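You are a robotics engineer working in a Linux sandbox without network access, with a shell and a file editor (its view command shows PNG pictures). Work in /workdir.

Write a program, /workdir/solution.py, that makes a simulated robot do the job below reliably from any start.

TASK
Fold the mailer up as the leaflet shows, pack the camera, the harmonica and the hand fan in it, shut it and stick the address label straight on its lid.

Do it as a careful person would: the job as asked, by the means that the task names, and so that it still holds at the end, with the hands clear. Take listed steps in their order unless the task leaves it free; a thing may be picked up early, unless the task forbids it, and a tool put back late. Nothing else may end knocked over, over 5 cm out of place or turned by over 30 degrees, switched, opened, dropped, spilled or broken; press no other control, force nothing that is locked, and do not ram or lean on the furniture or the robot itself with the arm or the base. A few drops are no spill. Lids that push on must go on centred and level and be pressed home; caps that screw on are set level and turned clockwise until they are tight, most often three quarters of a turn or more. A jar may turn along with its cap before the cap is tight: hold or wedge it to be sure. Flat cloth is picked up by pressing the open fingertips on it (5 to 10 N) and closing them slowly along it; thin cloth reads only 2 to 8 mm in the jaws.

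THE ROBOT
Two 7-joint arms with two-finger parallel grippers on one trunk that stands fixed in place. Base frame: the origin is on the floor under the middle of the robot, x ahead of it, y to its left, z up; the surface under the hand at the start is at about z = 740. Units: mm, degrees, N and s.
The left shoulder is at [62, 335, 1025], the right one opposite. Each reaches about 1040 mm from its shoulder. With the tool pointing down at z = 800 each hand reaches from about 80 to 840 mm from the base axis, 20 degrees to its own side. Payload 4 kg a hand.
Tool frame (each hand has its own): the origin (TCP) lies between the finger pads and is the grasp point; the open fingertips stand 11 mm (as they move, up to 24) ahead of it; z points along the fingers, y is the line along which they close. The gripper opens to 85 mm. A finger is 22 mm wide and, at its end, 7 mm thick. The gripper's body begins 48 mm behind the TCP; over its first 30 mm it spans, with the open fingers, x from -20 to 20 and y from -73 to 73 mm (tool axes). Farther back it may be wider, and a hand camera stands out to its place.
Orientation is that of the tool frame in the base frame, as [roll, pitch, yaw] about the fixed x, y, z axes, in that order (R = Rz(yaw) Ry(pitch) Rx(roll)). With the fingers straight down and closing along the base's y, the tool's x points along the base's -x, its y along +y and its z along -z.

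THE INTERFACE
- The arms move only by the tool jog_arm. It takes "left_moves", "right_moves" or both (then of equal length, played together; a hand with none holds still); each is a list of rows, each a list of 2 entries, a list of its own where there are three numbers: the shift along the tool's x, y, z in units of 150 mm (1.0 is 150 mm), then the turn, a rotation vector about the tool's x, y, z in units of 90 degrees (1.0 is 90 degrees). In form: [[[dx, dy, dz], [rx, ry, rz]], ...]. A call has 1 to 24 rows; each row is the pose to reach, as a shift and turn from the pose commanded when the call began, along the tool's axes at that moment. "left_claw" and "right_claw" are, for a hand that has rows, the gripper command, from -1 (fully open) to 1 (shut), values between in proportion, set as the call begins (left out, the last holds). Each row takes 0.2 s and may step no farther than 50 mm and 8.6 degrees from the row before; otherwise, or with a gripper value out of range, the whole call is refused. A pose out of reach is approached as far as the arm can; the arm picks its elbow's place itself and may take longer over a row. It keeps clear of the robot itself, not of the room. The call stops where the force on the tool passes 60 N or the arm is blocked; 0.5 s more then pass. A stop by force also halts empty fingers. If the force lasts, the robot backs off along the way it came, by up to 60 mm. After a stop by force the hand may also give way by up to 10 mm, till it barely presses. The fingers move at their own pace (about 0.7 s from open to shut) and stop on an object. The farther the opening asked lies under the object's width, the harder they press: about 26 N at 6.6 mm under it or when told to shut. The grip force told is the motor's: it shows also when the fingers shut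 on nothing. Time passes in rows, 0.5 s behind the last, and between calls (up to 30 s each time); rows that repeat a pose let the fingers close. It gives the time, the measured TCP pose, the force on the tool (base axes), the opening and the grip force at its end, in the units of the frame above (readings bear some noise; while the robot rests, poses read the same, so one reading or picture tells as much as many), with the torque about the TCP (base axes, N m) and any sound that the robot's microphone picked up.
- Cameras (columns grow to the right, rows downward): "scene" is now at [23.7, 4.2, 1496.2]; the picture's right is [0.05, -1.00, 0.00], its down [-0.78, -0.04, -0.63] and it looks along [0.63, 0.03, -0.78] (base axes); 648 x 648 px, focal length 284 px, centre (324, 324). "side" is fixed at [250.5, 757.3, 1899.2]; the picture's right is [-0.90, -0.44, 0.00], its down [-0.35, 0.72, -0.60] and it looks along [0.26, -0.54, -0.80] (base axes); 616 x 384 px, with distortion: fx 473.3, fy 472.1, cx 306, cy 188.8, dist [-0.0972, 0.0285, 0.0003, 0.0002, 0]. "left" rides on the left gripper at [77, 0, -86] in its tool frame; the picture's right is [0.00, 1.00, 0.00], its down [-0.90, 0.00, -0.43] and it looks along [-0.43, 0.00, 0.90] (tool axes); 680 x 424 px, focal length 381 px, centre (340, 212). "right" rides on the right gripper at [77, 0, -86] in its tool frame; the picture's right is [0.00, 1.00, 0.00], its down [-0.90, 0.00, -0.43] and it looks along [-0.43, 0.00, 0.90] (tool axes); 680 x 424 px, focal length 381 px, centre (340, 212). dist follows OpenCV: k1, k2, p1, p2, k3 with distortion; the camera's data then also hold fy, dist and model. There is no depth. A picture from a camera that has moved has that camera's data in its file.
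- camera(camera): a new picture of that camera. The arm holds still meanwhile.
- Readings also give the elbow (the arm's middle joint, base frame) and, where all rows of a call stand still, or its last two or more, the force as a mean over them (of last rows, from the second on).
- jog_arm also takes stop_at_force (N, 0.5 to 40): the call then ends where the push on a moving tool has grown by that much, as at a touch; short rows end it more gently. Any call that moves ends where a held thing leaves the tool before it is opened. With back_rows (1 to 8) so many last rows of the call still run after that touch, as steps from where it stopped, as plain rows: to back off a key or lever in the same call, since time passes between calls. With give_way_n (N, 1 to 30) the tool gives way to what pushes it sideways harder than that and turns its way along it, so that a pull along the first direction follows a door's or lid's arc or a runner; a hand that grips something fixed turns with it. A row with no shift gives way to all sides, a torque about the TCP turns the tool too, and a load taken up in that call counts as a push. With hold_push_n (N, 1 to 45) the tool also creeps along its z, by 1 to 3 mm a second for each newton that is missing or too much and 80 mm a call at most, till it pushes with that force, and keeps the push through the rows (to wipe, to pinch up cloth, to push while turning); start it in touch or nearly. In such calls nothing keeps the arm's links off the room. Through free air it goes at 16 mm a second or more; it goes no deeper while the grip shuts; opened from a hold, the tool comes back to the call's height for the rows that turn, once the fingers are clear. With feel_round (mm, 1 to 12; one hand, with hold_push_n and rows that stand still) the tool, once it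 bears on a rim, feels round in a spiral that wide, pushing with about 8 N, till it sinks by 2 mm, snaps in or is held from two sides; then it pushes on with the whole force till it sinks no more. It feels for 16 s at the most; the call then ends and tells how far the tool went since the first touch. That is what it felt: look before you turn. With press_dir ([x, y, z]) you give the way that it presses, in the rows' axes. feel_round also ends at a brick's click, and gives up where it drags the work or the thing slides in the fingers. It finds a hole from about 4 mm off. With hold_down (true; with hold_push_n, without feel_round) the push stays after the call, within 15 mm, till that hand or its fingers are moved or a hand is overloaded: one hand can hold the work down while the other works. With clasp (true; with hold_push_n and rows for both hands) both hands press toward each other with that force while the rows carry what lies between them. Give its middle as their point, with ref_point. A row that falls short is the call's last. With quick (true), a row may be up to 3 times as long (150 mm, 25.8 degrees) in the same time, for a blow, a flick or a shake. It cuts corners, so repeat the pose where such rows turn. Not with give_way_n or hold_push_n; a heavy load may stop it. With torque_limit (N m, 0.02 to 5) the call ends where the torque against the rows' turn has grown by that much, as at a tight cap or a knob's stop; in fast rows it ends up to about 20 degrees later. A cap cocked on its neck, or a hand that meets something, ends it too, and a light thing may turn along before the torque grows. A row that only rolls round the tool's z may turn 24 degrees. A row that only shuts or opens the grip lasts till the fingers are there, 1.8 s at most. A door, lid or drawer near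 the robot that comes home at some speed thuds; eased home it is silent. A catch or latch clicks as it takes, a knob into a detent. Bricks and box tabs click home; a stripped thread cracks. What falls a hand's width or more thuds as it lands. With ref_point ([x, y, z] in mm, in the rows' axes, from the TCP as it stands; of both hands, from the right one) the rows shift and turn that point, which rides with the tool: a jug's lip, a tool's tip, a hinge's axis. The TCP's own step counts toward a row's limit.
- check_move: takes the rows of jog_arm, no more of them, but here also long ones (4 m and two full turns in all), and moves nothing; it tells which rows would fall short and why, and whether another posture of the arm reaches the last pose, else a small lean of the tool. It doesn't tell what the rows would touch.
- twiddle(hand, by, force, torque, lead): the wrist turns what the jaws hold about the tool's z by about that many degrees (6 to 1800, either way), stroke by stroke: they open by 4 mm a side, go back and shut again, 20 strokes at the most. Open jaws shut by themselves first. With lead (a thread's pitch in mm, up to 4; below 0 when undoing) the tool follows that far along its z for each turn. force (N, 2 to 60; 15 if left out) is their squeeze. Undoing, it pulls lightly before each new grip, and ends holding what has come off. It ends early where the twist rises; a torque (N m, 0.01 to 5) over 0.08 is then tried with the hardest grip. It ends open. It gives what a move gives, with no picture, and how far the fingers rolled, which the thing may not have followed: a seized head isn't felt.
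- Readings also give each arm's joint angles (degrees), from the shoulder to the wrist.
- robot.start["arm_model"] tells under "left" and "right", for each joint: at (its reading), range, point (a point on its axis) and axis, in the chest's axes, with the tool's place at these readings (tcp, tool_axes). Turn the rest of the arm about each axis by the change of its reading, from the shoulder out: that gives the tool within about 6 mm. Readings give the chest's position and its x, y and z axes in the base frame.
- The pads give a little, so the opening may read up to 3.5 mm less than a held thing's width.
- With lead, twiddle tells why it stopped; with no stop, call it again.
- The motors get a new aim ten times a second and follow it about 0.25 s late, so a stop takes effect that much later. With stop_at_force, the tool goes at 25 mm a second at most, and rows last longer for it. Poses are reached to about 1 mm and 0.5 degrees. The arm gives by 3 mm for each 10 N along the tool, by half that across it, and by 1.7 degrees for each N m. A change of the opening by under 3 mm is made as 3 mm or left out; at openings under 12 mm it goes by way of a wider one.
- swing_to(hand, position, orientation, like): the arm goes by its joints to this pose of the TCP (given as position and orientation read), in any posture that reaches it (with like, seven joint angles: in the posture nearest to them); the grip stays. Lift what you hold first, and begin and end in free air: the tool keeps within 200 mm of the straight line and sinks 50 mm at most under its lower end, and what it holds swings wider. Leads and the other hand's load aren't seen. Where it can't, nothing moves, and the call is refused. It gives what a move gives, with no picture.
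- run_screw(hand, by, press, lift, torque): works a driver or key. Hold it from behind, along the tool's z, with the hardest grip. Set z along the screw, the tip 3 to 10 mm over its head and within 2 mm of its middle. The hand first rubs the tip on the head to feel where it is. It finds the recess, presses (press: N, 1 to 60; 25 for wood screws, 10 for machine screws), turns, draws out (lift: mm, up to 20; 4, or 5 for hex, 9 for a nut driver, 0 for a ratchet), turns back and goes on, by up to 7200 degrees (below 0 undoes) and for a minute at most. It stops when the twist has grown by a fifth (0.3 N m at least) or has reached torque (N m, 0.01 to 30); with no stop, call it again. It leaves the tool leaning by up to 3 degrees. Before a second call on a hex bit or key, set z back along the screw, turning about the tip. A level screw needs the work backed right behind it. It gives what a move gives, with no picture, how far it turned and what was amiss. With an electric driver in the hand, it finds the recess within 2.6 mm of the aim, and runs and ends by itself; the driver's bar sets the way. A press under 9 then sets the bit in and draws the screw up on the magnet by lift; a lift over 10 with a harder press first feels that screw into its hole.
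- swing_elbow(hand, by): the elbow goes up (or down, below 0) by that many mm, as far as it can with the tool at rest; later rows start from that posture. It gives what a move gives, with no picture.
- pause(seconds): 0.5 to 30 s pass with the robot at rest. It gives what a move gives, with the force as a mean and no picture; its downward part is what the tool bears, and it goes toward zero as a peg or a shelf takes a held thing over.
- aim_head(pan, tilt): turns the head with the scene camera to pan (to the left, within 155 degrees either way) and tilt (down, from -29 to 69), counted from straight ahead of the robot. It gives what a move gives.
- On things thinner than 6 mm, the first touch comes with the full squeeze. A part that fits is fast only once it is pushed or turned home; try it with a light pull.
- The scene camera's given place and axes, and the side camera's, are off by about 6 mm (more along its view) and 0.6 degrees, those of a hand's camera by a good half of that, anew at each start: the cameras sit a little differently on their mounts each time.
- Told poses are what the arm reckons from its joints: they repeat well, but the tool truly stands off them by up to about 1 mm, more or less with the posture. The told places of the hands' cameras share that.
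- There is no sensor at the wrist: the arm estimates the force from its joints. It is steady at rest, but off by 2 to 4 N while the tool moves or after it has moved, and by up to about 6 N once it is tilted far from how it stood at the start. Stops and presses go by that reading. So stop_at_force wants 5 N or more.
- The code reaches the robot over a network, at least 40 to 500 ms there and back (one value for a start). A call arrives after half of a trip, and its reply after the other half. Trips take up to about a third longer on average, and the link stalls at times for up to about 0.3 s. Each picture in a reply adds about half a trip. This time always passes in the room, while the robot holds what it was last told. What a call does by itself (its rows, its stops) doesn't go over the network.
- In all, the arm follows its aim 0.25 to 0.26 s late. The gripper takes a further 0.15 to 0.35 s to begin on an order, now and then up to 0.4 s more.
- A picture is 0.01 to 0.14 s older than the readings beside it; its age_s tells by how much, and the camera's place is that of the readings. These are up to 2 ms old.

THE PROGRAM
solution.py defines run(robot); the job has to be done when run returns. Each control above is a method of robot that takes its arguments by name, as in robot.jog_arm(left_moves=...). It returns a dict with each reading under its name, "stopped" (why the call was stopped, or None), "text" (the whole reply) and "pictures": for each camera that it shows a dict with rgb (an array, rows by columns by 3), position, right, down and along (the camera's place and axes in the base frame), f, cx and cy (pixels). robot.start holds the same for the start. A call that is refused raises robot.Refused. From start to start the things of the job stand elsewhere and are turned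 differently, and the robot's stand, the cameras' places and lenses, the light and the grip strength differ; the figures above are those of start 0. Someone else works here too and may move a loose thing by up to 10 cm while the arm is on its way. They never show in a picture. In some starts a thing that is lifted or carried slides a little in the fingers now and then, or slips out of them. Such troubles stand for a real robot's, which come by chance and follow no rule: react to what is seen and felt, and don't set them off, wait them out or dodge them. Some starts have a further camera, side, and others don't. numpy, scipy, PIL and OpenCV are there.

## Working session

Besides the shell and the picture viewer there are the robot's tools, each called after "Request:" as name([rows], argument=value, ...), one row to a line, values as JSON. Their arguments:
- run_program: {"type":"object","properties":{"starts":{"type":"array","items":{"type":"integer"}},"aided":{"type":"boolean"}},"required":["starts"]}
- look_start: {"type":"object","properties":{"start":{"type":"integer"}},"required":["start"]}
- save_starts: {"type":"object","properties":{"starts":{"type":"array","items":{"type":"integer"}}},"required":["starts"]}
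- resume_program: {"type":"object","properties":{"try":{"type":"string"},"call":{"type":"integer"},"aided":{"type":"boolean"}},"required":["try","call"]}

Start 0 reads:
t: 0.0
left_position: [451.9, 84.9, 1062.3]
left_orientation: [180.0, 0.0, -180.0]
left_contact_force: [0.0, 0.0, 0.0]
left_moment: [0.0, 0.0, 0.0]
left_grip_width: 85.3
left_gripper_force: 0.1
left_joint angles: [17.7, 22.7, -21.9, 76.7, 8.4, 82.1, 140.8]
left_elbow: [215.1, 287.0, 1414.0]
right_position: [564.5, -399.0, 988.5]
right_orientation: [180.0, 0.0, 180.0]
right_contact_force: [0.0, 0.0, 0.0]
right_moment: [0.0, 0.0, 0.0]
right_grip_width: 85.3
right_gripper_force: 0.2
right_joint angles: [27.1, 41.5, 67.2, 78.9, -37.9, 83.8, -141.6]
right_elbow: [316.0, -208.7, 1335.9]
chest position: [-0.1, -0.2, 1025.0]
chest axes: [[1.0, 0.0, 0.0], [0.0, 1.0, 0.0], [0.0, 0.0, 1.0]]
head pan, tilt: [3.1, 50.9]
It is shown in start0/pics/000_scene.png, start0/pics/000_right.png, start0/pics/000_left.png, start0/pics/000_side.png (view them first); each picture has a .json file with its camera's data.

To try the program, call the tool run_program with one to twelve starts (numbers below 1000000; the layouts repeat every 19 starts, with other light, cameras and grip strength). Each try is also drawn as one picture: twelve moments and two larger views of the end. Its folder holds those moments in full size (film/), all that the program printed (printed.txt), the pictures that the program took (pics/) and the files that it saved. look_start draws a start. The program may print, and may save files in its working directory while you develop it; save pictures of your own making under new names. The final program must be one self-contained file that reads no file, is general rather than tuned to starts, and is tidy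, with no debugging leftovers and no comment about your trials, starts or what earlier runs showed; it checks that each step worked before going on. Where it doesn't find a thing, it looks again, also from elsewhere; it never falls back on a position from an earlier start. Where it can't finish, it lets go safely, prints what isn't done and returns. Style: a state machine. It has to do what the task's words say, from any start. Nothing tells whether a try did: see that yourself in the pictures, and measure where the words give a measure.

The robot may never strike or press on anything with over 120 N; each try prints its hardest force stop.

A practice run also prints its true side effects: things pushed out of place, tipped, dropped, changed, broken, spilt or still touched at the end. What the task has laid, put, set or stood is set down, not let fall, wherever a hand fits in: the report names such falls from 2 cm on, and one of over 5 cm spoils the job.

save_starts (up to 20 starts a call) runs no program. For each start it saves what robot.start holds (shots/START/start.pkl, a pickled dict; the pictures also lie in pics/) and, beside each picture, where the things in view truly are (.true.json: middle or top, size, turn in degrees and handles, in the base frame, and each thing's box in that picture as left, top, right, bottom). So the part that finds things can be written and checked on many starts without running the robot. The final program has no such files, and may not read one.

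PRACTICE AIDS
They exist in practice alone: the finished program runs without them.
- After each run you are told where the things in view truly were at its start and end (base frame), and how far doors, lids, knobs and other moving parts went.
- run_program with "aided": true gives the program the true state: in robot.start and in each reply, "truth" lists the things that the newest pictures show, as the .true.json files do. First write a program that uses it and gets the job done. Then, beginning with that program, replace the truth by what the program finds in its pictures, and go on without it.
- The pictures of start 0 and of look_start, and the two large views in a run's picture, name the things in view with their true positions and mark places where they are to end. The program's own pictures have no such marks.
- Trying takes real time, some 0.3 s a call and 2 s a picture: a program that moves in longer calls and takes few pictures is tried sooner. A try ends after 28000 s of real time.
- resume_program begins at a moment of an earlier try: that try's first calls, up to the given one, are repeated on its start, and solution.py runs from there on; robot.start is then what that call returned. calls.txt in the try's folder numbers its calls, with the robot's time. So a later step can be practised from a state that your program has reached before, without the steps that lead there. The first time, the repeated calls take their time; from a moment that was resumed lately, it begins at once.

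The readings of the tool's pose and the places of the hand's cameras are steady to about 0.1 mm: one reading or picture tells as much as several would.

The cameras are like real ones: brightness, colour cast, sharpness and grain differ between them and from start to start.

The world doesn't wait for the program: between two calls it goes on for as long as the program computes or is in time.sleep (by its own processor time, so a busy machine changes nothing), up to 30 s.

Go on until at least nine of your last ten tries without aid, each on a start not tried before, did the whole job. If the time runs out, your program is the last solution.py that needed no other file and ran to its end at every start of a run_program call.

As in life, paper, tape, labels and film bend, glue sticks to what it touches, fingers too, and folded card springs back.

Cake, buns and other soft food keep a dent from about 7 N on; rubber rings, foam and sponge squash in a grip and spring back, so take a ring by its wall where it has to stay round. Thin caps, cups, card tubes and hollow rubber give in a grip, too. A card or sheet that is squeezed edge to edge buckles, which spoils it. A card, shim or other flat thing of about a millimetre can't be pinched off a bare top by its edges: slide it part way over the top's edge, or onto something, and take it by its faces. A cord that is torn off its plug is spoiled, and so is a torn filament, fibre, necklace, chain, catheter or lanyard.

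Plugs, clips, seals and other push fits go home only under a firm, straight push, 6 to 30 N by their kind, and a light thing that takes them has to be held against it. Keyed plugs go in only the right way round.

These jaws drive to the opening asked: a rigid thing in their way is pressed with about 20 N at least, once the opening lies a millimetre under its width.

```bash
cd /workdir; ls -laR . | head -50; nproc; free -g; python3 -c "import cv2, numpy, scipy; print(cv2.__version__, numpy.__version__, scipy.__version__)"; for f in start0/pics/*.json; do echo $f; cat $f; echo; done
```

```text
.:
total 16
drwxr-xr-x  4 agent agent 4096 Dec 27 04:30 .
drwxr-xr-x 22 root  root  4096 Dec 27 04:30 ..
drwxr-xr-x  2 agent agent 4096 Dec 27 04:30 pics
drwxr-xr-x  3 agent agent 4096 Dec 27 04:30 start0

./pics:
total 8
drwxr-xr-x 2 agent agent 4096 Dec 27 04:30 .
drwxr-xr-x 4 agent agent 4096 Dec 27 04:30 ..

./start0:
total 12
drwxr-xr-x 3 agent agent 4096 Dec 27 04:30 .
drwxr-xr-x 4 agent agent 4096 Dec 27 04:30 ..
drwxr-xr-x 2 agent agent 4096 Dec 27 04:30 pics

./start0/pics:
total 1720
drwxr-xr-x 2 agent agent   4096 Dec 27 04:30 .
drwxr-xr-x 3 agent agent   4096 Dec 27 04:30 ..
-rw-r--r-- 1 agent agent    194 Jan  1  1970 000_left.json
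-rw-r--r-- 1 agent agent 382807 Jan  1  1970 000_left.png
-rw-r--r-- 1 agent agent    196 Jan  1  1970 000_right.json
-rw-r--r-- 1 agent agent 425023 Jan  1  1970 000_right.png
-rw-r--r-- 1 agent agent    192 Jan  1  1970 000_scene.json
-rw-r--r-- 1 agent agent 572730 Jan  1  1970 000_scene.png
-rw-r--r-- 1 agent agent    275 Jan  1  1970 000_side.json
-rw-r--r-- 1 agent agent 350952 Jan  1  1970 000_side.png
2
               total        used        free      shared  buff/cache   available
Mem:               3           0           3           0           0           3
Swap:              0           0           0
4.12.0 2.3.5 1.16.1
start0/pics/000_left.json
{"position": [375.2, 85.0, 1147.3], "right": [0.0029, 1.0, -0.0004], "down": [0.9024, -0.0025, 0.4309], "along": [0.4309, -0.0016, -0.9024], "f": 380.9, "cx": 340.0, "cy": 212.0, "age_s": 0.138}
start0/pics/000_right.json
{"position": [488.3, -399.2, 1076.1], "right": [0.0019, 1.0, -0.0003], "down": [0.9026, -0.0016, 0.4306], "along": [0.4306, -0.0011, -0.9026], "f": 380.9, "cx": 340.0, "cy": 212.0, "age_s": 0.133}
start0/pics/000_scene.json
{"position": [23.7, 4.2, 1496.2], "right": [0.0533, -0.9986, 0.0], "down": [-0.775, -0.0414, -0.6307], "along": [0.6298, 0.0336, -0.7761], "f": 284.1, "cx": 324.0, "cy": 324.0, "age_s": 0.131}
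start0/pics/000_side.json
{"position": [250.5, 757.3, 1899.2], "right": [-0.8971, -0.4417, 0.0], "down": [-0.3541, 0.7192, -0.5978], "along": [0.2641, -0.5363, -0.8017], "f": 473.3, "cx": 306.0, "cy": 188.8, "fy": 472.1, "dist": [-0.0972, 0.0285, 0.0003, 0.0002, 0], "model": "radial", "age_s": 0.122}
```

View /workdir/start0/pics/000_scene.png

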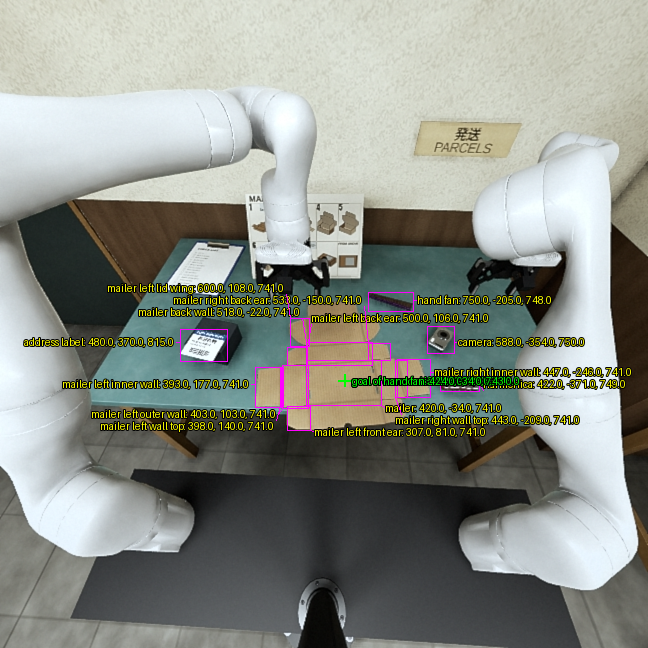

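View /workdir/start0/pics/000_right.png

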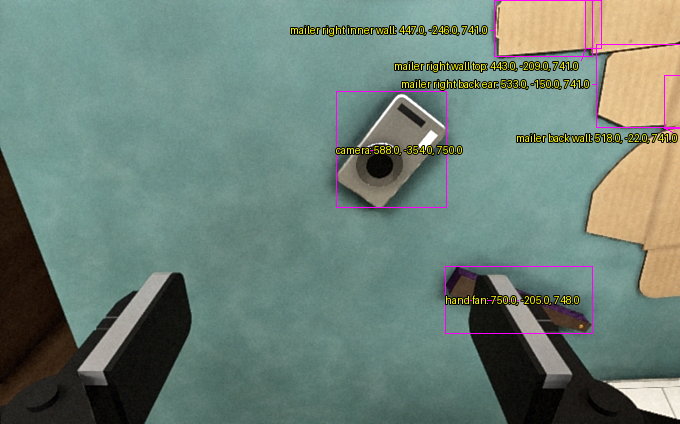

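View /workdir/start0/pics/000_left.png

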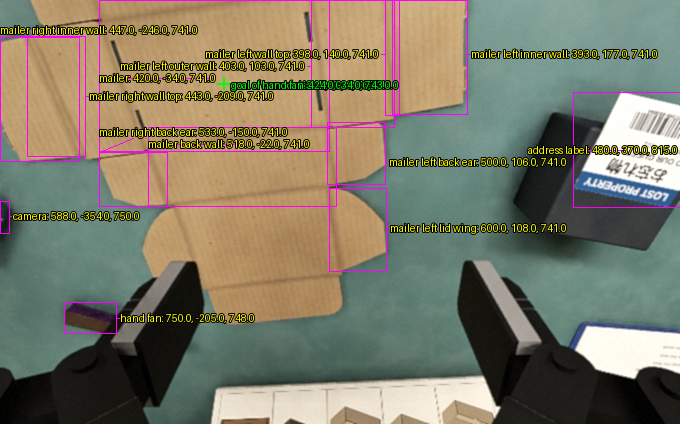

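View /workdir/start0/pics/000_side.png

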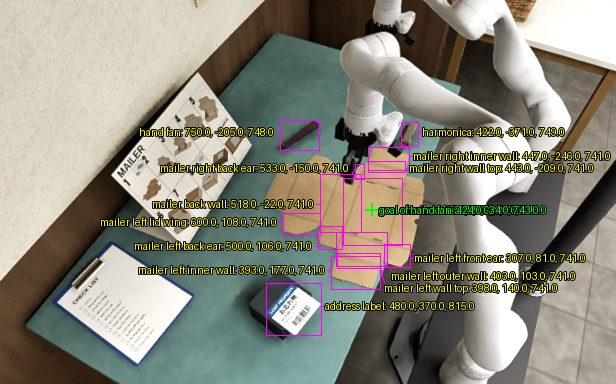

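Request:
save_starts(starts=[0,1,2,3,4,5,6,7,8,9,10,11,12,13,14,15,16,17,18])

```text
shots/0: start.pkl, pics/000_scene.true.json, pics/000_right.true.json, pics/000_left.true.json, pics/000_side.true.json
shots/1: start.pkl, pics/000_scene.true.json, pics/000_right.true.json, pics/000_left.true.json, pics/000_side.true.json
shots/2: start.pkl, pics/000_scene.true.json, pics/000_right.true.json, pics/000_left.true.json, pics/000_side.true.json
shots/3: start.pkl, pics/000_scene.true.json, pics/000_right.true.json, pics/000_left.true.json, pics/000_side.true.json
shots/4: start.pkl, pics/000_scene.true.json, pics/000_right.true.json, pics/000_left.true.json, pics/000_side.true.json
shots/5: start.pkl, pics/000_scene.true.json, pics/000_right.true.json, pics/000_left.true.json, pics/000_side.true.json
shots/6: start.pkl, pics/000_scene.true.json, pics/000_right.true.json, pics/000_left.true.json, pics/000_side.true.json
shots/7: start.pkl, pics/000_scene.true.json, pics/000_right.true.json, pics/000_left.true.json, pics/000_side.true.json
shots/8: start.pkl, pics/000_scene.true.json, pics/000_right.true.json, pics/000_left.true.json, pics/000_side.true.json
shots/9: start.pkl, pics/000_scene.true.json, pics/000_right.true.json, pics/000_left.true.json, pics/000_side.true.json
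shots/10: start.pkl, pics/000_scene.true.json, pics/000_right.true.json, pics/000_left.true.json, pics/000_side.true.json
shots/11: start.pkl, pics/000_scene.true.json, pics/000_right.true.json, pics/000_left.true.json, pics/000_side.true.json
shots/12: start.pkl, pics/000_scene.true.json, pics/000_right.true.json, pics/000_left.true.json, pics/000_side.true.json
shots/13: start.pkl, pics/000_scene.true.json, pics/000_right.true.json, pics/000_left.true.json, pics/000_side.true.json
shots/14: start.pkl, pics/000_scene.true.json, pics/000_right.true.json, pics/000_left.true.json, pics/000_side.true.json
shots/15: start.pkl, pics/000_scene.true.json, pics/000_right.true.json, pics/000_left.true.json, pics/000_side.true.json
shots/16: start.pkl, pics/000_scene.true.json, pics/000_right.true.json, pics/000_left.true.json, pics/000_side.true.json
shots/17: start.pkl, pics/000_scene.true.json, pics/000_right.true.json, pics/000_left.true.json, pics/000_side.true.json
shots/18: start.pkl, pics/000_scene.true.json, pics/000_right.true.json, pics/000_left.true.json, pics/000_side.true.json
```

```bash
cd /workdir; ls shots/0/pics; cat shots/0/pics/000_scene.true.json; echo; python3 -c "
import pickle
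d=pickle.load(open('shots/0/start.pkl','rb'))
for k,v in d.items():
    if k=='pictures':
        for c,p in v.items(): print(c,{a:(b if a!='rgb' else b.shape) for a,b in p.items()})
    else: print(k,':',v)
"
```

```text
000_left.json
000_left.png
000_left.true.json
000_right.json
000_right.png
000_right.true.json
000_scene.json
000_scene.png
000_scene.true.json
000_side.json
000_side.png
000_side.true.json
{"time_s": 0.0, "things": [{"name": "mailer", "centre": [420.0, -34.0, 741.0], "size": [206.0, 128.0, 3.0], "yaw": -83.0, "tilt": 0, "foot_top_z": [740.0, 743.0], "box": [306, 360, 381, 405]}, {"name": "camera", "centre": [588.0, -354.0, 750.0], "size": [92.0, 54.0, 20.0], "yaw": -36.0, "tilt": 0, "foot_top_z": [740.0, 760.0], "box": [427, 326, 454, 353]}, {"name": "mailer inside", "top": [424.0, -34.0, 743.0], "size": [162.0, 101.0], "yaw": -83.0}, {"name": "harmonica", "centre": [422.0, -371.0, 749.0], "size": [102.0, 28.0, 19.0], "yaw": 90.0, "tilt": 0, "foot_top_z": [740.0, 759.0], "box": [440, 379, 479, 391]}, {"name": "hand fan", "centre": [750.0, -205.0, 748.0], "size": [160.0, 26.0, 17.0], "yaw": -110.0, "tilt": 0, "foot_top_z": [740.0, 757.0], "box": [368, 292, 413, 311]}, {"name": "address label", "centre": [480.0, 370.0, 815.0], "size": [100.0, 90.0, 0.0], "yaw": -102.0, "tilt": 0, "foot_top_z": [814.0, 816.0], "box": [180, 329, 227, 361]}, {"name": "mailer right inner wall", "centre": [447.0, -246.0, 741.0], "handles": [[451.0, -272.0, 741.0]], "moves": "turns", "axis": [-0.99, -0.13, 0.0], "pivot": [443.0, -212.0, 741.0], "now": 0.0, "shut_open": [90.0, 0.0], "box": [397, 359, 430, 397]}, {"name": "mailer left outer wall", "centre": [403.0, 103.0, 741.0], "moves": "turns", "axis": [0.99, 0.13, 0.0], "pivot": [407.0, 68.0, 741.0], "now": 0.0, "shut_open":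 [90.0, 0.0], "box": [282, 365, 308, 408]}, {"name": "mailer left back ear", "centre": [500.0, 106.0, 741.0], "handles": [[493.0, 128.0, 741.0]], "moves": "turns", "axis": [0.99, 0.13, 0.0], "pivot": [506.0, 78.0, 741.0], "now": 0.0, "shut_open": [90.0, 0.0], "box": [287, 347, 307, 365]}, {"name": "mailer left wall top", "centre": [398.0, 140.0, 741.0], "moves": "turns", "axis": [0.99, 0.13, 0.0], "pivot": [398.0, 137.0, 741.0], "now": 0.0, "shut_open": [90.0, 0.0], "box": [280, 367, 283, 406]}, {"name": "mailer right wall top", "centre": [443.0, -209.0, 741.0], "moves": "turns", "axis": [-0.99, -0.13, 0.0], "pivot": [442.0, -205.0, 741.0], "now": 0.0, "shut_open": [90.0, 0.0], "box": [395, 360, 407, 397]}, {"name": "mailer left inner wall", "centre": [393.0, 177.0, 741.0], "handles": [[390.0, 203.0, 741.0]], "moves": "turns", "axis": [0.99, 0.13, 0.0], "pivot": [397.0, 143.0, 741.0], "now": 0.0, "shut_open": [90.0, 0.0], "box": [255, 367, 281, 407]}, {"name": "mailer back wall", "centre": [518.0, -22.0, 741.0], "moves": "turns", "axis": [0.13, -0.99, 0.0], "pivot": [484.0, -26.0, 741.0], "now": -0.0, "shut_open": [90.0, 0.0], "box": [306, 342, 372, 365]}, {"name": "mailer left front ear", "centre": [307.0, 81.0, 741.0], "handles": [[308.0, 104.0, 741.0]], "moves": "turns", "axis": [0.99, 0.13, 0.0], "pivot": [309.0, 52.0, 741.0], "now": -0.0, "shut_open": [90.0, 0.0], "box": [287, 406, 310, 430]}, {"name": "mailer right back ear", "centre": [533.0, -150.0, 741.0], "handles": [[532.0, -173.0, 741.0]], "moves": "turns", "axis": [-0.99, -0.13, 0.0], "pivot": [531.0, -121.0, 741.0], "now": 0.0, "shut_open": [90.0, 0.0], "box": [368, 343, 390, 360]}, {"name": "mailer left lid wing", "centre": [600.0, 108.0, 741.0], "handles": [[609.0, 135.0, 741.0]], "moves": "turns", "axis":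 [0.99, 0.13, 0.0], "pivot": [601.0, 82.0, 741.0], "now": 0.0, "shut_open": [90.0, 0.0], "box": [290, 318, 309, 346]}]}
stopped : None
text : t: 0.0
left_position: [451.9, 84.9, 1062.3]
left_orientation: [180.0, 0.0, -180.0]
left_contact_force: [0.0, 0.0, 0.0]
left_moment: [0.0, 0.0, 0.0]
left_grip_width: 85.3
left_gripper_force: 0.1
left_joint angles: [17.7, 22.7, -21.9, 76.7, 8.4, 82.1, 140.8]
left_elbow: [215.1, 287.0, 1414.0]
right_position: [564.5, -399.0, 988.5]
right_orientation: [180.0, 0.0, 180.0]
right_contact_force: [0.0, 0.0, 0.0]
right_moment: [0.0, 0.0, 0.0]
right_grip_width: 85.3
right_gripper_force: 0.2
right_joint angles: [27.1, 41.5, 67.2, 78.9, -37.9, 83.8, -141.6]
right_elbow: [316.0, -208.7, 1335.9]
chest position: [-0.1, -0.2, 1025.0]
chest axes: [[1.0, 0.0, 0.0], [0.0, 1.0, 0.0], [0.0, 0.0, 1.0]]
head pan, tilt: [3.1, 50.9]
t : 0.0
left_position : [451.9, 84.9, 1062.3]
left_orientation : [180.0, 0.0, -180.0]
left_contact_force : [0.0, 0.0, 0.0]
left_moment : [0.0, 0.0, 0.0]
left_grip_width : 85.3
left_gripper_force : 0.1
left_joint angles : [17.7, 22.7, -21.9, 76.7, 8.4, 82.1, 140.8]
left_elbow : [215.1, 287.0, 1414.0]
right_position : [564.5, -399.0, 988.5]
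right_orientation : [180.0, 0.0, 180.0]
right_contact_force : [0.0, 0.0, 0.0]
right_moment : [0.0, 0.0, 0.0]
right_grip_width : 85.3
right_gripper_force : 0.2
right_joint angles : [27.1, 41.5, 67.2, 78.9, -37.9, 83.8, -141.6]
right_elbow : [316.0, -208.7, 1335.9]
chest position : [-0.1, -0.2, 1025.0]
chest axes : [[1.0, 0.0, 0.0], [0.0, 1.0, 0.0], [0.0, 0.0, 1.0]]
head pan, tilt : [3.1, 50.9]
scene {'position': array([  23.7,    4.2, 1496.2]), 'right': array([ 0.0533, -0.9986,  0.    ]), 'down': array([-0.775 , -0.0414, -0.6307]), 'along': array([ 0.6298,  0.0336, -0.7761]), 'f': 284.1, 'cx': 324.0, 'cy': 324.0, 'age_s': 0.131, 'rgb': (648, 648, 3)}
right {'position': array([ 488.3, -399.2, 1076.1]), 'right': array([ 1.9e-03,  1.0e+00, -3.0e-04]), 'down': array([ 0.9026, -0.0016,  0.4306]), 'along': array([ 0.4306, -0.0011, -0.9026]), 'f': 380.9, 'cx': 340.0, 'cy': 212.0, 'age_s': 0.133, 'rgb': (424, 680, 3)}
left {'position': array([ 375.2,   85. , 1147.3]), 'right': array([ 2.9e-03,  1.0e+00, -4.0e-04]), 'down': array([ 0.9024, -0.0025,  0.4309]), 'along': array([ 0.4309, -0.0016, -0.9024]), 'f': 380.9, 'cx': 340.0, 'cy': 212.0, 'age_s': 0.138, 'rgb': (424, 680, 3)}
side {'position': array([ 250.5,  757.3, 1899.2]), 'right': array([-0.8971, -0.4417,  0.    ]), 'down': array([-0.3541,  0.7192, -0.5978]), 'along': array([ 0.2641, -0.5363, -0.8017]), 'f': 473.3, 'cx': 306.0, 'cy': 188.8, 'fy': 472.1, 'dist': array([-0.0972,  0.0285,  0.0003,  0.0002,  0.    ]), 'model': 'radial', 'age_s': 0.122, 'rgb': (384, 616, 3)}
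arm_model : {'left': {'at': [17.69, 22.74, -21.9, 76.71, 8.38, 82.12, 140.82], 'range': [[-175.0, 175.0], [-126.0, 126.0], [-175.0, 175.0], [2.0, 145.0], [-175.0, 175.0], [-117.0, 117.0], [-175.0, 175.0]], 'point': [[60.0, 330.0, -128.4], [61.6, 335.1, 0.0], [141.0, 316.5, 194.0], [214.6, 286.8, 389.0], [370.8, 151.4, 361.4], [452.0, 84.9, 346.9], [451.9, 84.8, 179.4]], 'axis': [[0.0, 0.0, -1.0], [0.3039, 0.9527, 0.0], [0.3682, -0.1175, 0.9223], [0.6097, 0.7794, -0.1442], [0.7678, -0.6259, -0.1369], [0.6319, 0.7751, 0.0002], [0.0003, 0.0, -1.0]], 'slides': [False, False, False, False, False, False, False], 'tcp': [452.0, 84.8, 37.4], 'tool_axes': [[-1.0, 0.0002, -0.0003], [0.0002, 1.0, 0.0], [0.0003, 0.0, -1.0]]}, 'right': {'at': [27.11, 41.51, 67.2, 78.94, -37.94, 83.76, -141.56], 'range': [[-175.0, 175.0], [-126.0, 126.0], [-175.0, 175.0], [2.0, 145.0], [-175.0, 175.0], [-117.0, 117.0], [-175.0, 175.0]], 'point': [[60.0, -330.0, -128.4], [62.5, -334.8, 0.0], [189.5, -276.9, 157.5], [316.4, -209.2, 311.2], [481.5, -333.7, 284.7], [564.2, -399.0, 273.2], [564.3, -398.9, 105.7]], 'axis': [[0.0, 0.0, 1.0], [-0.4557, 0.8901, 0.0], [-0.59, -0.302, -0.7488], [0.4379, 0.6595, -0.611], [-0.7789, 0.6177, 0.1084], [0.6214, 0.7835, 0.0002], [-0.0003, -0.0001, 1.0]], 'slides': [False, False, False, False, False, False, False], 'tcp': [564.4, -398.8, -36.3], 'tool_axes': [[-1.0, -0.0005, -0.0003], [-0.0005, 1.0, 0.0001], [0.0003, 0.0001, -1.0]]}}
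```

```bash
cd /workdir; cat > tools_dump.py <<'E'
import json,glob,pickle
for s in range(19):
    th={}
    for f in glob.glob(f'shots/{s}/pics/*.true.json'):
        for t in json.load(open(f))['things']: th[t['name']]=t
    d=pickle.load(open(f'shots/{s}/start.pkl','rb'))
    print('==',s,d['left_position'],d['right_position'],d['chest position'],d['head pan, tilt'],list(d['pictures']), [round(p['f']) for p in d['pictures'].values()])
    for n in ['mailer','mailer inside','camera','harmonica','hand fan','address label']:
        t=th.get(n)
        if t: print('   ',n,t.get('centre',t.get('top')),t['size'],t['yaw'],t.get('tilt'),t.get('foot_top_z'))
    print('   others',[n for n in th if not n.startswith('mailer') and n not in ('camera','harmonica','hand fan','address label')], len(th))
E
python3 tools_dump.py
```

```text
== 0 [451.9, 84.9, 1062.3] [564.5, -399.0, 988.5] [-0.1, -0.2, 1025.0] [3.1, 50.9] ['scene', 'right', 'left', 'side'] [284, 381, 381, 473]
    mailer [420.0, -34.0, 741.0] [206.0, 128.0, 3.0] -83.0 0 [740.0, 743.0]
    mailer inside [424.0, -34.0, 743.0] [162.0, 101.0] -83.0 None None
    camera [588.0, -354.0, 750.0] [92.0, 54.0, 20.0] -36.0 0 [740.0, 760.0]
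    harmonica [422.0, -371.0, 749.0] [102.0, 28.0, 19.0] 90.0 0 [740.0, 759.0]
    hand fan [750.0, -205.0, 748.0] [160.0, 26.0, 17.0] -110.0 0 [740.0, 757.0]
    address label [480.0, 370.0, 815.0] [100.0, 90.0, 0.0] -102.0 0 [814.0, 816.0]
   others [] 16
== 1 [375.2, -30.5, 1000.8] [494.7, -560.5, 1001.8] [-0.1, -0.0, 1024.8] [-8.3, 52.6] ['scene', 'right', 'left', 'side'] [320, 381, 381, 406]
    mailer [404.0, -94.0, 741.0] [206.0, 128.0, 3.0] -72.0 0 [740.0, 743.0]
    mailer inside [408.0, -93.0, 743.0] [162.0, 101.0] -72.0 None None
    camera [464.0, -458.0, 750.0] [92.0, 54.0, 20.0] 7.0 0 [740.0, 760.0]
    harmonica [351.0, -401.0, 749.0] [102.0, 28.0, 19.0] -138.0 0 [740.0, 759.0]
    hand fan [656.0, -388.0, 748.0] [160.0, 26.0, 17.0] -165.0 0 [740.0, 757.0]
    address label [597.0, 216.0, 815.0] [100.0, 90.0, 0.0] -79.0 0 [814.0, 816.0]
   others [] 16
== 2 [529.8, 120.5, 1023.2] [446.8, -308.6, 1078.5] [0.0, -0.0, 1024.8] [-7.6, 60.2] ['scene', 'right', 'left', 'side'] [319, 381, 381, 416]
    mailer [373.0, -15.0, 741.0] [206.0, 128.0, 3.0] -89.0 0 [740.0, 743.0]
    mailer inside [377.0, -15.0, 743.0] [162.0, 101.0] -89.0 None None
    camera [422.0, -415.0, 750.0] [92.0, 54.0, 20.0] -77.0 0 [740.0, 760.0]
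    harmonica [704.0, -291.0, 749.0] [102.0, 28.0, 19.0] 48.0 0 [740.0, 759.0]
    hand fan [559.0, -345.0, 748.0] [160.0, 26.0, 17.0] -129.0 0 [740.0, 757.0]
    address label [595.0, 304.0, 815.0] [100.0, 90.0, 0.0] -86.0 0 [814.0, 816.0]
   others ['label feeder'] 16
== 3 [542.8, 18.7, 1070.9] [550.2, -420.4, 991.2] [0.0, -0.1, 1024.9] [-4.9, 55.4] ['scene', 'right', 'left', 'side'] [335, 381, 381, 443]
    mailer [524.0, -70.0, 741.0] [206.0, 128.0, 3.0] -113.0 0 [740.0, 743.0]
    mailer inside [528.0, -72.0, 743.0] [162.0, 101.0] -113.0 None None
    camera [361.0, -322.0, 750.0] [92.0, 54.0, 20.0] 7.0 0 [740.0, 760.0]
    harmonica [659.0, -388.0, 749.0] [102.0, 28.0, 19.0] 107.0 0 [740.0, 759.0]
    hand fan [545.0, -408.0, 748.0] [160.0, 26.0, 17.0] -126.0 0 [740.0, 757.0]
    address label [560.0, 243.0, 815.0] [100.0, 90.0, 0.0] -72.0 0 [814.0, 816.0]
   others [] 16
== 4 [375.6, 20.5, 1055.5] [499.2, -473.8, 1079.6] [-0.0, 0.1, 1024.8] [-10.0, 51.3] ['scene', 'right', 'left', 'side'] [281, 381, 381, 384]
    mailer [546.0, -128.0, 741.0] [206.0, 128.0, 3.0] -42.0 0 [740.0, 743.0]
    mailer inside [548.0, -125.0, 743.0] [162.0, 101.0] -42.0 None None
    camera [398.0, -498.0, 750.0] [92.0, 54.0, 20.0] -142.0 0 [740.0, 760.0]
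    harmonica [504.0, -377.0, 749.0] [102.0, 28.0, 19.0] -69.0 0 [740.0, 759.0]
    hand fan [638.0, -416.0, 748.0] [160.0, 26.0, 17.0] 122.0 0 [740.0, 757.0]
    address label [385.0, 234.0, 815.0] [100.0, 90.0, 0.0] -102.0 0 [814.0, 816.0]
   others ['label feeder'] 16
== 5 [511.6, 183.9, 986.4] [469.0, -274.9, 1060.8] [0.2, -0.1, 1024.9] [4.6, 58.5] ['scene', 'right', 'left', 'side'] [242, 381, 381, 353]
    mailer [393.0, 14.0, 741.0] [206.0, 128.0, 3.0] -79.0 0 [740.0, 743.0]
    mailer inside [397.0, 15.0, 743.0] [162.0, 101.0] -79.0 None None
    camera [378.0, -306.0, 750.0] [92.0, 54.0, 20.0] -161.0 0 [740.0, 760.0]
    harmonica [539.0, -393.0, 749.0] [102.0, 28.0, 19.0] -64.0 0 [740.0, 759.0]
    hand fan [581.0, -215.0, 748.0] [160.0, 26.0, 17.0] -141.0 0 [740.0, 757.0]
    address label [535.0, 439.0, 815.0] [100.0, 90.0, 0.0] -100.0 0 [814.0, 816.0]
   others ['label feeder'] 16
== 6 [376.6, 9.1, 992.8] [533.3, -530.4, 987.5] [0.1, -0.1, 1024.7] [-15.5, 51.1] ['scene', 'right', 'left', 'side'] [253, 381, 381, 473]
    mailer [564.0, -92.0, 741.0] [206.0, 128.0, 3.0] -84.0 0 [740.0, 743.0]
    mailer inside [568.0, -92.0, 743.0] [162.0, 101.0] -84.0 None None
    camera [448.0, -330.0, 750.0] [92.0, 54.0, 20.0] -33.0 0 [740.0, 760.0]
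    harmonica [701.0, -403.0, 749.0] [102.0, 28.0, 19.0] -85.0 0 [740.0, 759.0]
    hand fan [527.0, -522.0, 748.0] [160.0, 26.0, 17.0] -108.0 0 [740.0, 757.0]
    address label [676.0, 193.0, 815.0] [100.0, 90.0, 0.0] -89.0 0 [814.0, 816.0]
   others [] 16
== 7 [510.4, 186.5, 1033.8] [491.3, -230.1, 1038.4] [0.2, -0.0, 1024.9] [3.6, 68.8] ['scene', 'right', 'left', 'side'] [264, 381, 381, 412]
    mailer [448.0, 117.0, 741.0] [206.0, 128.0, 3.0] -150.0 0 [740.0, 743.0]
    mailer inside [450.0, 113.0, 743.0] [162.0, 101.0] -150.0 None None
    camera [310.0, -281.0, 750.0] [92.0, 54.0, 20.0] 32.0 0 [740.0, 760.0]
    harmonica [423.0, -309.0, 749.0] [102.0, 28.0, 19.0] -123.0 0 [740.0, 759.0]
    hand fan [588.0, -410.0, 748.0] [160.0, 26.0, 17.0] 93.0 0 [740.0, 757.0]
    address label [444.0, 424.0, 815.0] [100.0, 90.0, 0.0] -84.0 0 [814.0, 816.0]
   others [] 16
== 8 [538.2, 77.1, 1008.9] [555.6, -436.6, 1022.4] [-0.0, 0.0, 1024.8] [-1.3, 58.4] ['scene', 'right', 'left', 'side'] [332, 381, 381, 384]
    mailer [397.0, -11.0, 741.0] [206.0, 128.0, 3.0] -65.0 0 [740.0, 743.0]
    mailer inside [401.0, -9.0, 743.0] [162.0, 101.0] -65.0 None None
    camera [352.0, -453.0, 750.0] [92.0, 54.0, 20.0] -124.0 0 [740.0, 760.0]
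    harmonica [587.0, -250.0, 749.0] [102.0, 28.0, 19.0] -118.0 0 [740.0, 759.0]
    hand fan [596.0, -421.0, 748.0] [160.0, 26.0, 17.0] 126.0 0 [740.0, 757.0]
    address label [353.0, 381.0, 815.0] [100.0, 90.0, 0.0] -118.0 0 [814.0, 816.0]
   others [] 16
== 9 [530.2, 118.5, 996.3] [451.4, -303.0, 1031.0] [0.0, -0.1, 1024.9] [0.0, 63.1] ['scene', 'right', 'left', 'side'] [296, 381, 381, 326]
    mailer [411.0, 51.0, 741.0] [206.0, 128.0, 3.0] -120.0 0 [740.0, 743.0]
    mailer inside [415.0, 49.0, 743.0] [162.0, 101.0] -120.0 None None
    camera [404.0, -245.0, 750.0] [92.0, 54.0, 20.0] 15.0 0 [740.0, 760.0]
    harmonica [358.0, -389.0, 749.0] [102.0, 28.0, 19.0] -28.0 0 [740.0, 759.0]
    hand fan [677.0, -355.0, 748.0] [160.0, 26.0, 17.0] 20.0 0 [740.0, 757.0]
    address label [401.0, 359.0, 815.0] [100.0, 90.0, 0.0] -80.0 0 [814.0, 816.0]
   others [] 16
== 10 [524.4, 142.0, 1025.6] [460.1, -289.9, 1062.4] [0.0, 0.0, 1024.7] [5.1, 53.9] ['scene', 'right', 'left', 'side'] [281, 381, 381, 467]
    mailer [477.0, 24.0, 741.0] [206.0, 128.0, 3.0] -111.0 0 [740.0, 743.0]
    mailer inside [481.0, 23.0, 743.0] [162.0, 101.0] -111.0 None None
    camera [802.0, -273.0, 750.0] [92.0, 54.0, 20.0] -94.0 0 [740.0, 760.0]
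    harmonica [650.0, -218.0, 749.0] [102.0, 28.0, 19.0] -143.0 0 [740.0, 759.0]
    hand fan [525.0, -373.0, 748.0] [160.0, 26.0, 17.0] 104.0 0 [740.0, 757.0]
    address label [414.0, 405.0, 815.0] [100.0, 90.0, 0.0] -68.0 0 [814.0, 816.0]
   others [] 16
== 11 [520.4, 155.5, 992.5] [492.3, -231.4, 994.2] [-0.0, 0.0, 1024.7] [0.7, 54.5] ['scene', 'right', 'left', 'side'] [254, 381, 381, 402]
    mailer [554.0, 13.0, 741.0] [206.0, 128.0, 3.0] -41.0 0 [740.0, 743.0]
    mailer inside [557.0, 16.0, 743.0] [162.0, 101.0] -41.0 None None
    camera [572.0, -248.0, 750.0] [92.0, 54.0, 20.0] -179.0 0 [740.0, 760.0]
    harmonica [621.0, -343.0, 749.0] [102.0, 28.0, 19.0] 55.0 0 [740.0, 759.0]
    hand fan [741.0, -315.0, 748.0] [160.0, 26.0, 17.0] 103.0 0 [740.0, 757.0]
    address label [663.0, 395.0, 815.0] [100.0, 90.0, 0.0] -109.0 0 [814.0, 816.0]
   others [] 16
== 12 [375.6, 10.1, 1042.1] [427.9, -458.2, 1058.6] [0.2, 0.1, 1024.8] [-10.1, 49.9] ['scene', 'right', 'left', 'side'] [261, 381, 381, 345]
    mailer [536.0, -117.0, 741.0] [206.0, 128.0, 3.0] -85.0 0 [740.0, 743.0]
    mailer inside [540.0, -116.0, 743.0] [162.0, 101.0] -85.0 None None
    camera [709.0, -342.0, 750.0] [92.0, 54.0, 20.0] -167.0 0 [740.0, 760.0]
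    harmonica [476.0, -480.0, 749.0] [102.0, 28.0, 19.0] -35.0 0 [740.0, 759.0]
    hand fan [592.0, -492.0, 748.0] [160.0, 26.0, 17.0] 104.0 0 [740.0, 757.0]
    address label [521.0, 295.0, 815.0] [100.0, 90.0, 0.0] -58.0 0 [814.0, 816.0]
   others [] 16
== 13 [530.9, 116.0, 1004.1] [474.7, -265.2, 998.1] [0.2, 0.1, 1024.7] [-0.4, 47.4] ['scene', 'right', 'left', 'side'] [307, 381, 381, 335]
    mailer [505.0, -29.0, 741.0] [206.0, 128.0, 3.0] -90.0 0 [740.0, 743.0]
    mailer inside [509.0, -29.0, 743.0] [162.0, 101.0] -90.0 None None
    camera [814.0, -415.0, 750.0] [92.0, 54.0, 20.0] 115.0 0 [740.0, 760.0]
    harmonica [621.0, -341.0, 749.0] [102.0, 28.0, 19.0] -19.0 0 [740.0, 759.0]
    hand fan [853.0, -231.0, 748.0] [160.0, 26.0, 17.0] -142.0 0 [740.0, 757.0]
    address label [713.0, 365.0, 815.0] [100.0, 90.0, 0.0] -94.0 0 [814.0, 816.0]
   others [] 16
== 14 [452.2, 84.8, 1050.6] [483.6, -248.2, 1015.0] [-0.2, 0.1, 1024.8] [0.6, 65.1] ['scene', 'right', 'left', 'side'] [246, 381, 381, 473]
    mailer [568.0, 44.0, 741.0] [206.0, 128.0, 3.0] -80.0 0 [740.0, 743.0]
    mailer inside [572.0, 45.0, 743.0] [162.0, 101.0] -80.0 None None
    camera [524.0, -340.0, 750.0] [92.0, 54.0, 20.0] 52.0 0 [740.0, 760.0]
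    harmonica [686.0, -276.0, 749.0] [102.0, 28.0, 19.0] -158.0 0 [740.0, 759.0]
    hand fan [658.0, -452.0, 748.0] [160.0, 26.0, 17.0] -44.0 0 [740.0, 757.0]
    address label [453.0, 379.0, 815.0] [100.0, 90.0, 0.0] -106.0 0 [814.0, 816.0]
   others [] 16
== 15 [451.5, 86.8, 1078.0] [460.3, -427.0, 1071.1] [-0.0, -0.0, 1024.8] [-7.6, 45.1] ['scene', 'right', 'left', 'side'] [312, 381, 381, 337]
    mailer [511.0, -111.0, 741.0] [206.0, 128.0, 3.0] -75.0 0 [740.0, 743.0]
    mailer inside [515.0, -110.0, 743.0] [162.0, 101.0] -75.0 None None
    camera [534.0, -526.0, 750.0] [92.0, 54.0, 20.0] 28.0 0 [740.0, 760.0]
    harmonica [771.0, -255.0, 749.0] [102.0, 28.0, 19.0] -160.0 0 [740.0, 759.0]
    hand fan [818.0, -376.0, 748.0] [160.0, 26.0, 17.0] -127.0 0 [740.0, 757.0]
    address label [555.0, 316.0, 815.0] [100.0, 90.0, 0.0] -71.0 0 [814.0, 816.0]
   others [] 16
== 16 [455.1, 66.7, 1083.0] [481.3, -252.9, 1071.7] [0.1, -0.2, 1024.7] [3.9, 54.5] ['scene', 'right', 'left', 'side'] [316, 381, 381, 342]
    mailer [558.0, -21.0, 741.0] [206.0, 128.0, 3.0] -81.0 0 [740.0, 743.0]
    mailer inside [561.0, -21.0, 743.0] [162.0, 101.0] -81.0 None None
    camera [472.0, -376.0, 750.0] [92.0, 54.0, 20.0] -57.0 0 [740.0, 760.0]
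    harmonica [590.0, -376.0, 749.0] [102.0, 28.0, 19.0] 67.0 0 [740.0, 759.0]
    hand fan [703.0, -282.0, 748.0] [160.0, 26.0, 17.0] 92.0 0 [740.0, 757.0]
    address label [529.0, 433.0, 815.0] [100.0, 90.0, 0.0] -70.0 0 [814.0, 816.0]
   others [] 16
== 17 [511.7, 182.6, 1019.4] [480.8, -254.4, 1008.6] [-0.1, -0.1, 1024.7] [4.1, 60.3] ['scene', 'right', 'left', 'side'] [327, 381, 381, 473]
    mailer [553.0, 98.0, 741.0] [206.0, 128.0, 3.0] -121.0 0 [740.0, 743.0]
    mailer inside [557.0, 96.0, 743.0] [162.0, 101.0] -121.0 None None
    camera [383.0, -189.0, 750.0] [92.0, 54.0, 20.0] 70.0 0 [740.0, 760.0]
    harmonica [440.0, -339.0, 749.0] [102.0, 28.0, 19.0] 68.0 0 [740.0, 759.0]
    hand fan [601.0, -383.0, 748.0] [160.0, 26.0, 17.0] -161.0 0 [740.0, 757.0]
    address label [618.0, 420.0, 815.0] [100.0, 90.0, 0.0] -71.0 0 [814.0, 816.0]
   others [] 16
== 18 [504.2, 203.0, 1038.0] [479.9, -255.7, 1033.2] [-0.1, -0.1, 1024.7] [1.9, 59.1] ['scene', 'right', 'left', 'side'] [306, 381, 381, 414]
    mailer [478.0, 45.0, 741.0] [206.0, 128.0, 3.0] -92.0 0 [740.0, 743.0]
    mailer inside [482.0, 45.0, 743.0] [162.0, 101.0] -92.0 None None
    camera [452.0, -350.0, 750.0] [92.0, 54.0, 20.0] 123.0 0 [740.0, 760.0]
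    harmonica [566.0, -276.0, 749.0] [102.0, 28.0, 19.0] -61.0 0 [740.0, 759.0]
    hand fan [787.0, -295.0, 748.0] [160.0, 26.0, 17.0] 117.0 0 [740.0, 757.0]
    address label [469.0, 398.0, 815.0] [100.0, 90.0, 0.0] -85.0 0 [814.0, 816.0]
   others ['label feeder'] 16
```

```bash
cd /workdir; mkdir -p v; python3 -c "
from PIL import Image
ims=[Image.open(f'shots/{s}/pics/000_scene.png').crop((124,170,524,470)) for s in range(19)]
W=Image.new('RGB',(1600,1500))
for i,m in enumerate(ims): W.paste(m,((i%4)*400,(i//4)*300))
W.save('v/all_scene.png')
"
```

```text
(no output)
```

View /workdir/v/all_scene.png

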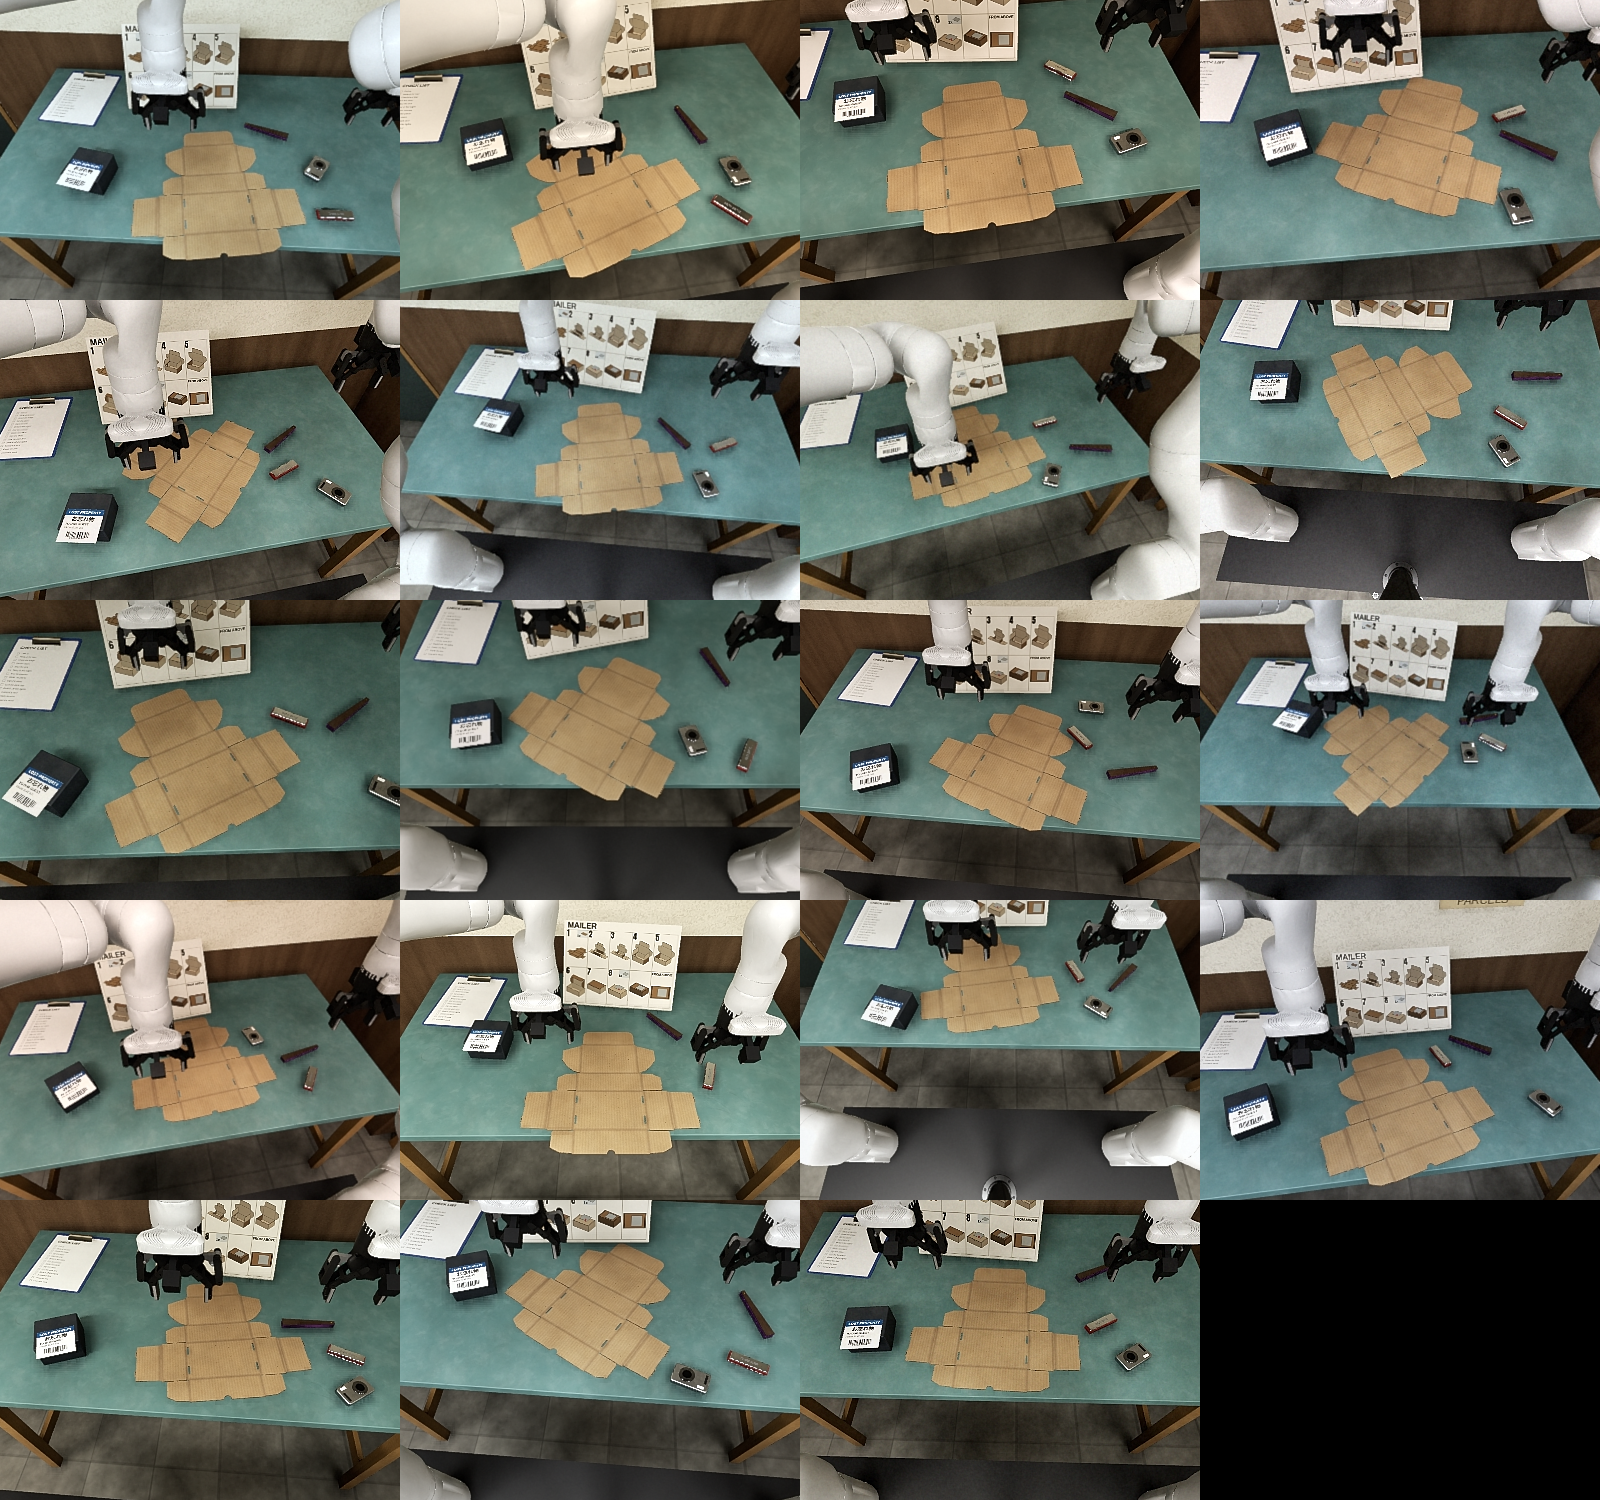

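```bash
mkdir -p /workdir/dev; cd /workdir; cat > dev/lib0.py <<'E'
import json, math, pickle
import numpy as np
import cv2
from scipy.spatial.transform import Rotation as Rot

def rpy(o): return Rot.from_euler('xyz', o, degrees=True).as_matrix()
def rot(axis, deg):
    a=np.array(axis,float); return Rot.from_rotvec(a/np.linalg.norm(a)*math.radians(deg)).as_matrix()
def unit(v):
    v=np.array(v,float); return v/np.linalg.norm(v)
def frame(z,y):
    z=unit(z); y=np.array(y,float); y=unit(y-z*(y@z)); return np.column_stack([np.cross(y,z),y,z])
DOWN=rpy([180,0,180])
class Bot:
    def __init__(s,robot):
        s.r=robot; s.last=robot.start; s.cmd={}
        for h in ('left','right'): s.sync(h)
    def meas(s,h): return np.array(s.last[h+'_position'],float), rpy(s.last[h+'_orientation'])
    def sync(s,h): s.cmd[h]=s.meas(h)
    def force(s,h): return np.array(s.last[h+'_contact_force'])
    def dense(s,h,way,step,turn):
        p0,R0=s.cmd[h]; out=[]
        for p,R in way:
            p=np.array(p,float); rv=Rot.from_matrix(R0.T@R).as_rotvec()
            n=max(1,int(math.ceil(max(np.linalg.norm(p-p0)/step,np.degrees(np.linalg.norm(rv))/turn))))
            for i in range(1,n+1): out.append((p0+(p-p0)*i/n,R0@Rot.from_rotvec(rv*i/n).as_matrix()))
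            p0,R0=p,R
        return out
    def rows(s,h,poses):
        p0,R0=s.cmd[h]
        return [[list(map(float,R0.T@(p-p0)/150)),list(map(float,Rot.from_matrix(R0.T@R).as_rotvec()/(math.pi/2)))] for p,R in poses]
    def go(s,left=None,right=None,step=40,turn=8,lg=None,rg=None,**kw):
        P={h:s.dense(h,w,step,turn) for h,w in (('left',left),('right',right)) if w}
        G={'left':lg,'right':rg}
        for h in G:
            if G[h] is not None and h not in P: P[h]=[s.cmd[h]]
        n=max(len(v) for v in P.values())
        for h in P: P[h]+= [P[h][-1]]*(n-len(P[h]))
        for i in range(0,n,24):
            a=dict(kw)
            for h in P:
                a[h+'_moves']=s.rows(h,P[h][i:i+24])
                if G[h] is not None and i==0: a[h+'_claw']=float(np.clip(1-2*G[h]/85.,-1,1))
            s.last=s.r.jog_arm(**a)
            if s.last['stopped']:
                print('STOP',s.last['stopped'])
                for h in P: s.sync(h)
                return s.last['stopped']
            for h in P: s.cmd[h]=P[h][i:i+24][-1]
        for h in P:
            e=np.linalg.norm(s.meas(h)[0]-s.cmd[h][0])
            if e>6: print('SHORT',h,round(e,1),s.last['text'][:400])
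    def pic(s,c):
        r=s.r.camera(camera=c); s.last={**s.last,**r}; return r['pictures'][c]
    def show(s,tag=''):
        L=s.last
        print(tag,'t',L['t'],*[f"| {h[0]} {L[h+'_position']} {L[h+'_orientation']} F{L[h+'_contact_force']} w{L[h+'_grip_width']}" for h in ('left','right')])
CAM_P=np.array([77,0,-86.]); CAM_A=unit([-0.431,0,0.9024])
def look_pose(target,along,right,dist):
    a=unit(along); r=np.array(right,float); r=unit(r-a*(r@a))
    Rc=np.column_stack([r,np.cross(a,r),a])
    Tc=np.column_stack([[0,1,0],np.cross(CAM_A,[0,1,0]),CAM_A])
    R=Rc@Tc.T
    return np.array(target)-a*dist-R@CAM_P, R
E
python3 - <<'E'
import pickle,numpy as np
d=pickle.load(open('/workdir/shots/0/start.pkl','rb'))
p=d['pictures']['scene']
for u,v in [(250,281),(363,279),(95,402),(177,238),(540,247)]:
    r=p['along']+p['right']*(u-p['cx'])/p['f']+p['down']*(v-p['cy'])/p['f']
    print(p['position']+r*(740-p['position'][2])/r[2])
E
cat > dev/e1.py <<'E'
def run(robot):
    b=Bot(robot)
    print(json.dumps(robot.start.get('truth')))
    b.go(left=[look_pose([900,60,860],[1,0,-0.45],[0,1,0],330)])
    b.show(); print(b.last['text']); print(list(b.last.keys()), list(b.last['pictures'].keys()))
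    b.pic('left')
    for y in (140,50,-40):
      for z in (890,810):
        b.go(left=[look_pose([890+(z-810)*0.25,y,z],[1,0,-0.55],[0,1,0],200)]); b.pic('left')
    b.go(left=[look_pose([450,-30,740],[0,0,-1],[0,1,0],400)]); b.pic('left')
    b.go(left=[look_pose([450,-30,740],[0,0,-1],[0,1,0],300)]); b.pic('left')
    b.go(left=[look_pose([480,370,815],[0,0,-1],[0,1,0],230)]); b.pic('left')
    b.go(left=[look_pose([480,370,800],[0.3,1,-0.7],[-1,0,0],260)]); b.pic('left')
    b.pic('scene')
    print(json.dumps(b.last.get('truth')))
E
cat dev/lib0.py dev/e1.py > solution.py
```

```text
[838.31349533 337.4739237  740.        ]
[ 873.47164862 -104.19294505  740.        ]
[321.68414146 663.13246542 740.        ]
[1105.08351975  731.51904014  740.        ]
[1123.80161735 -888.51726702  740.        ]
```

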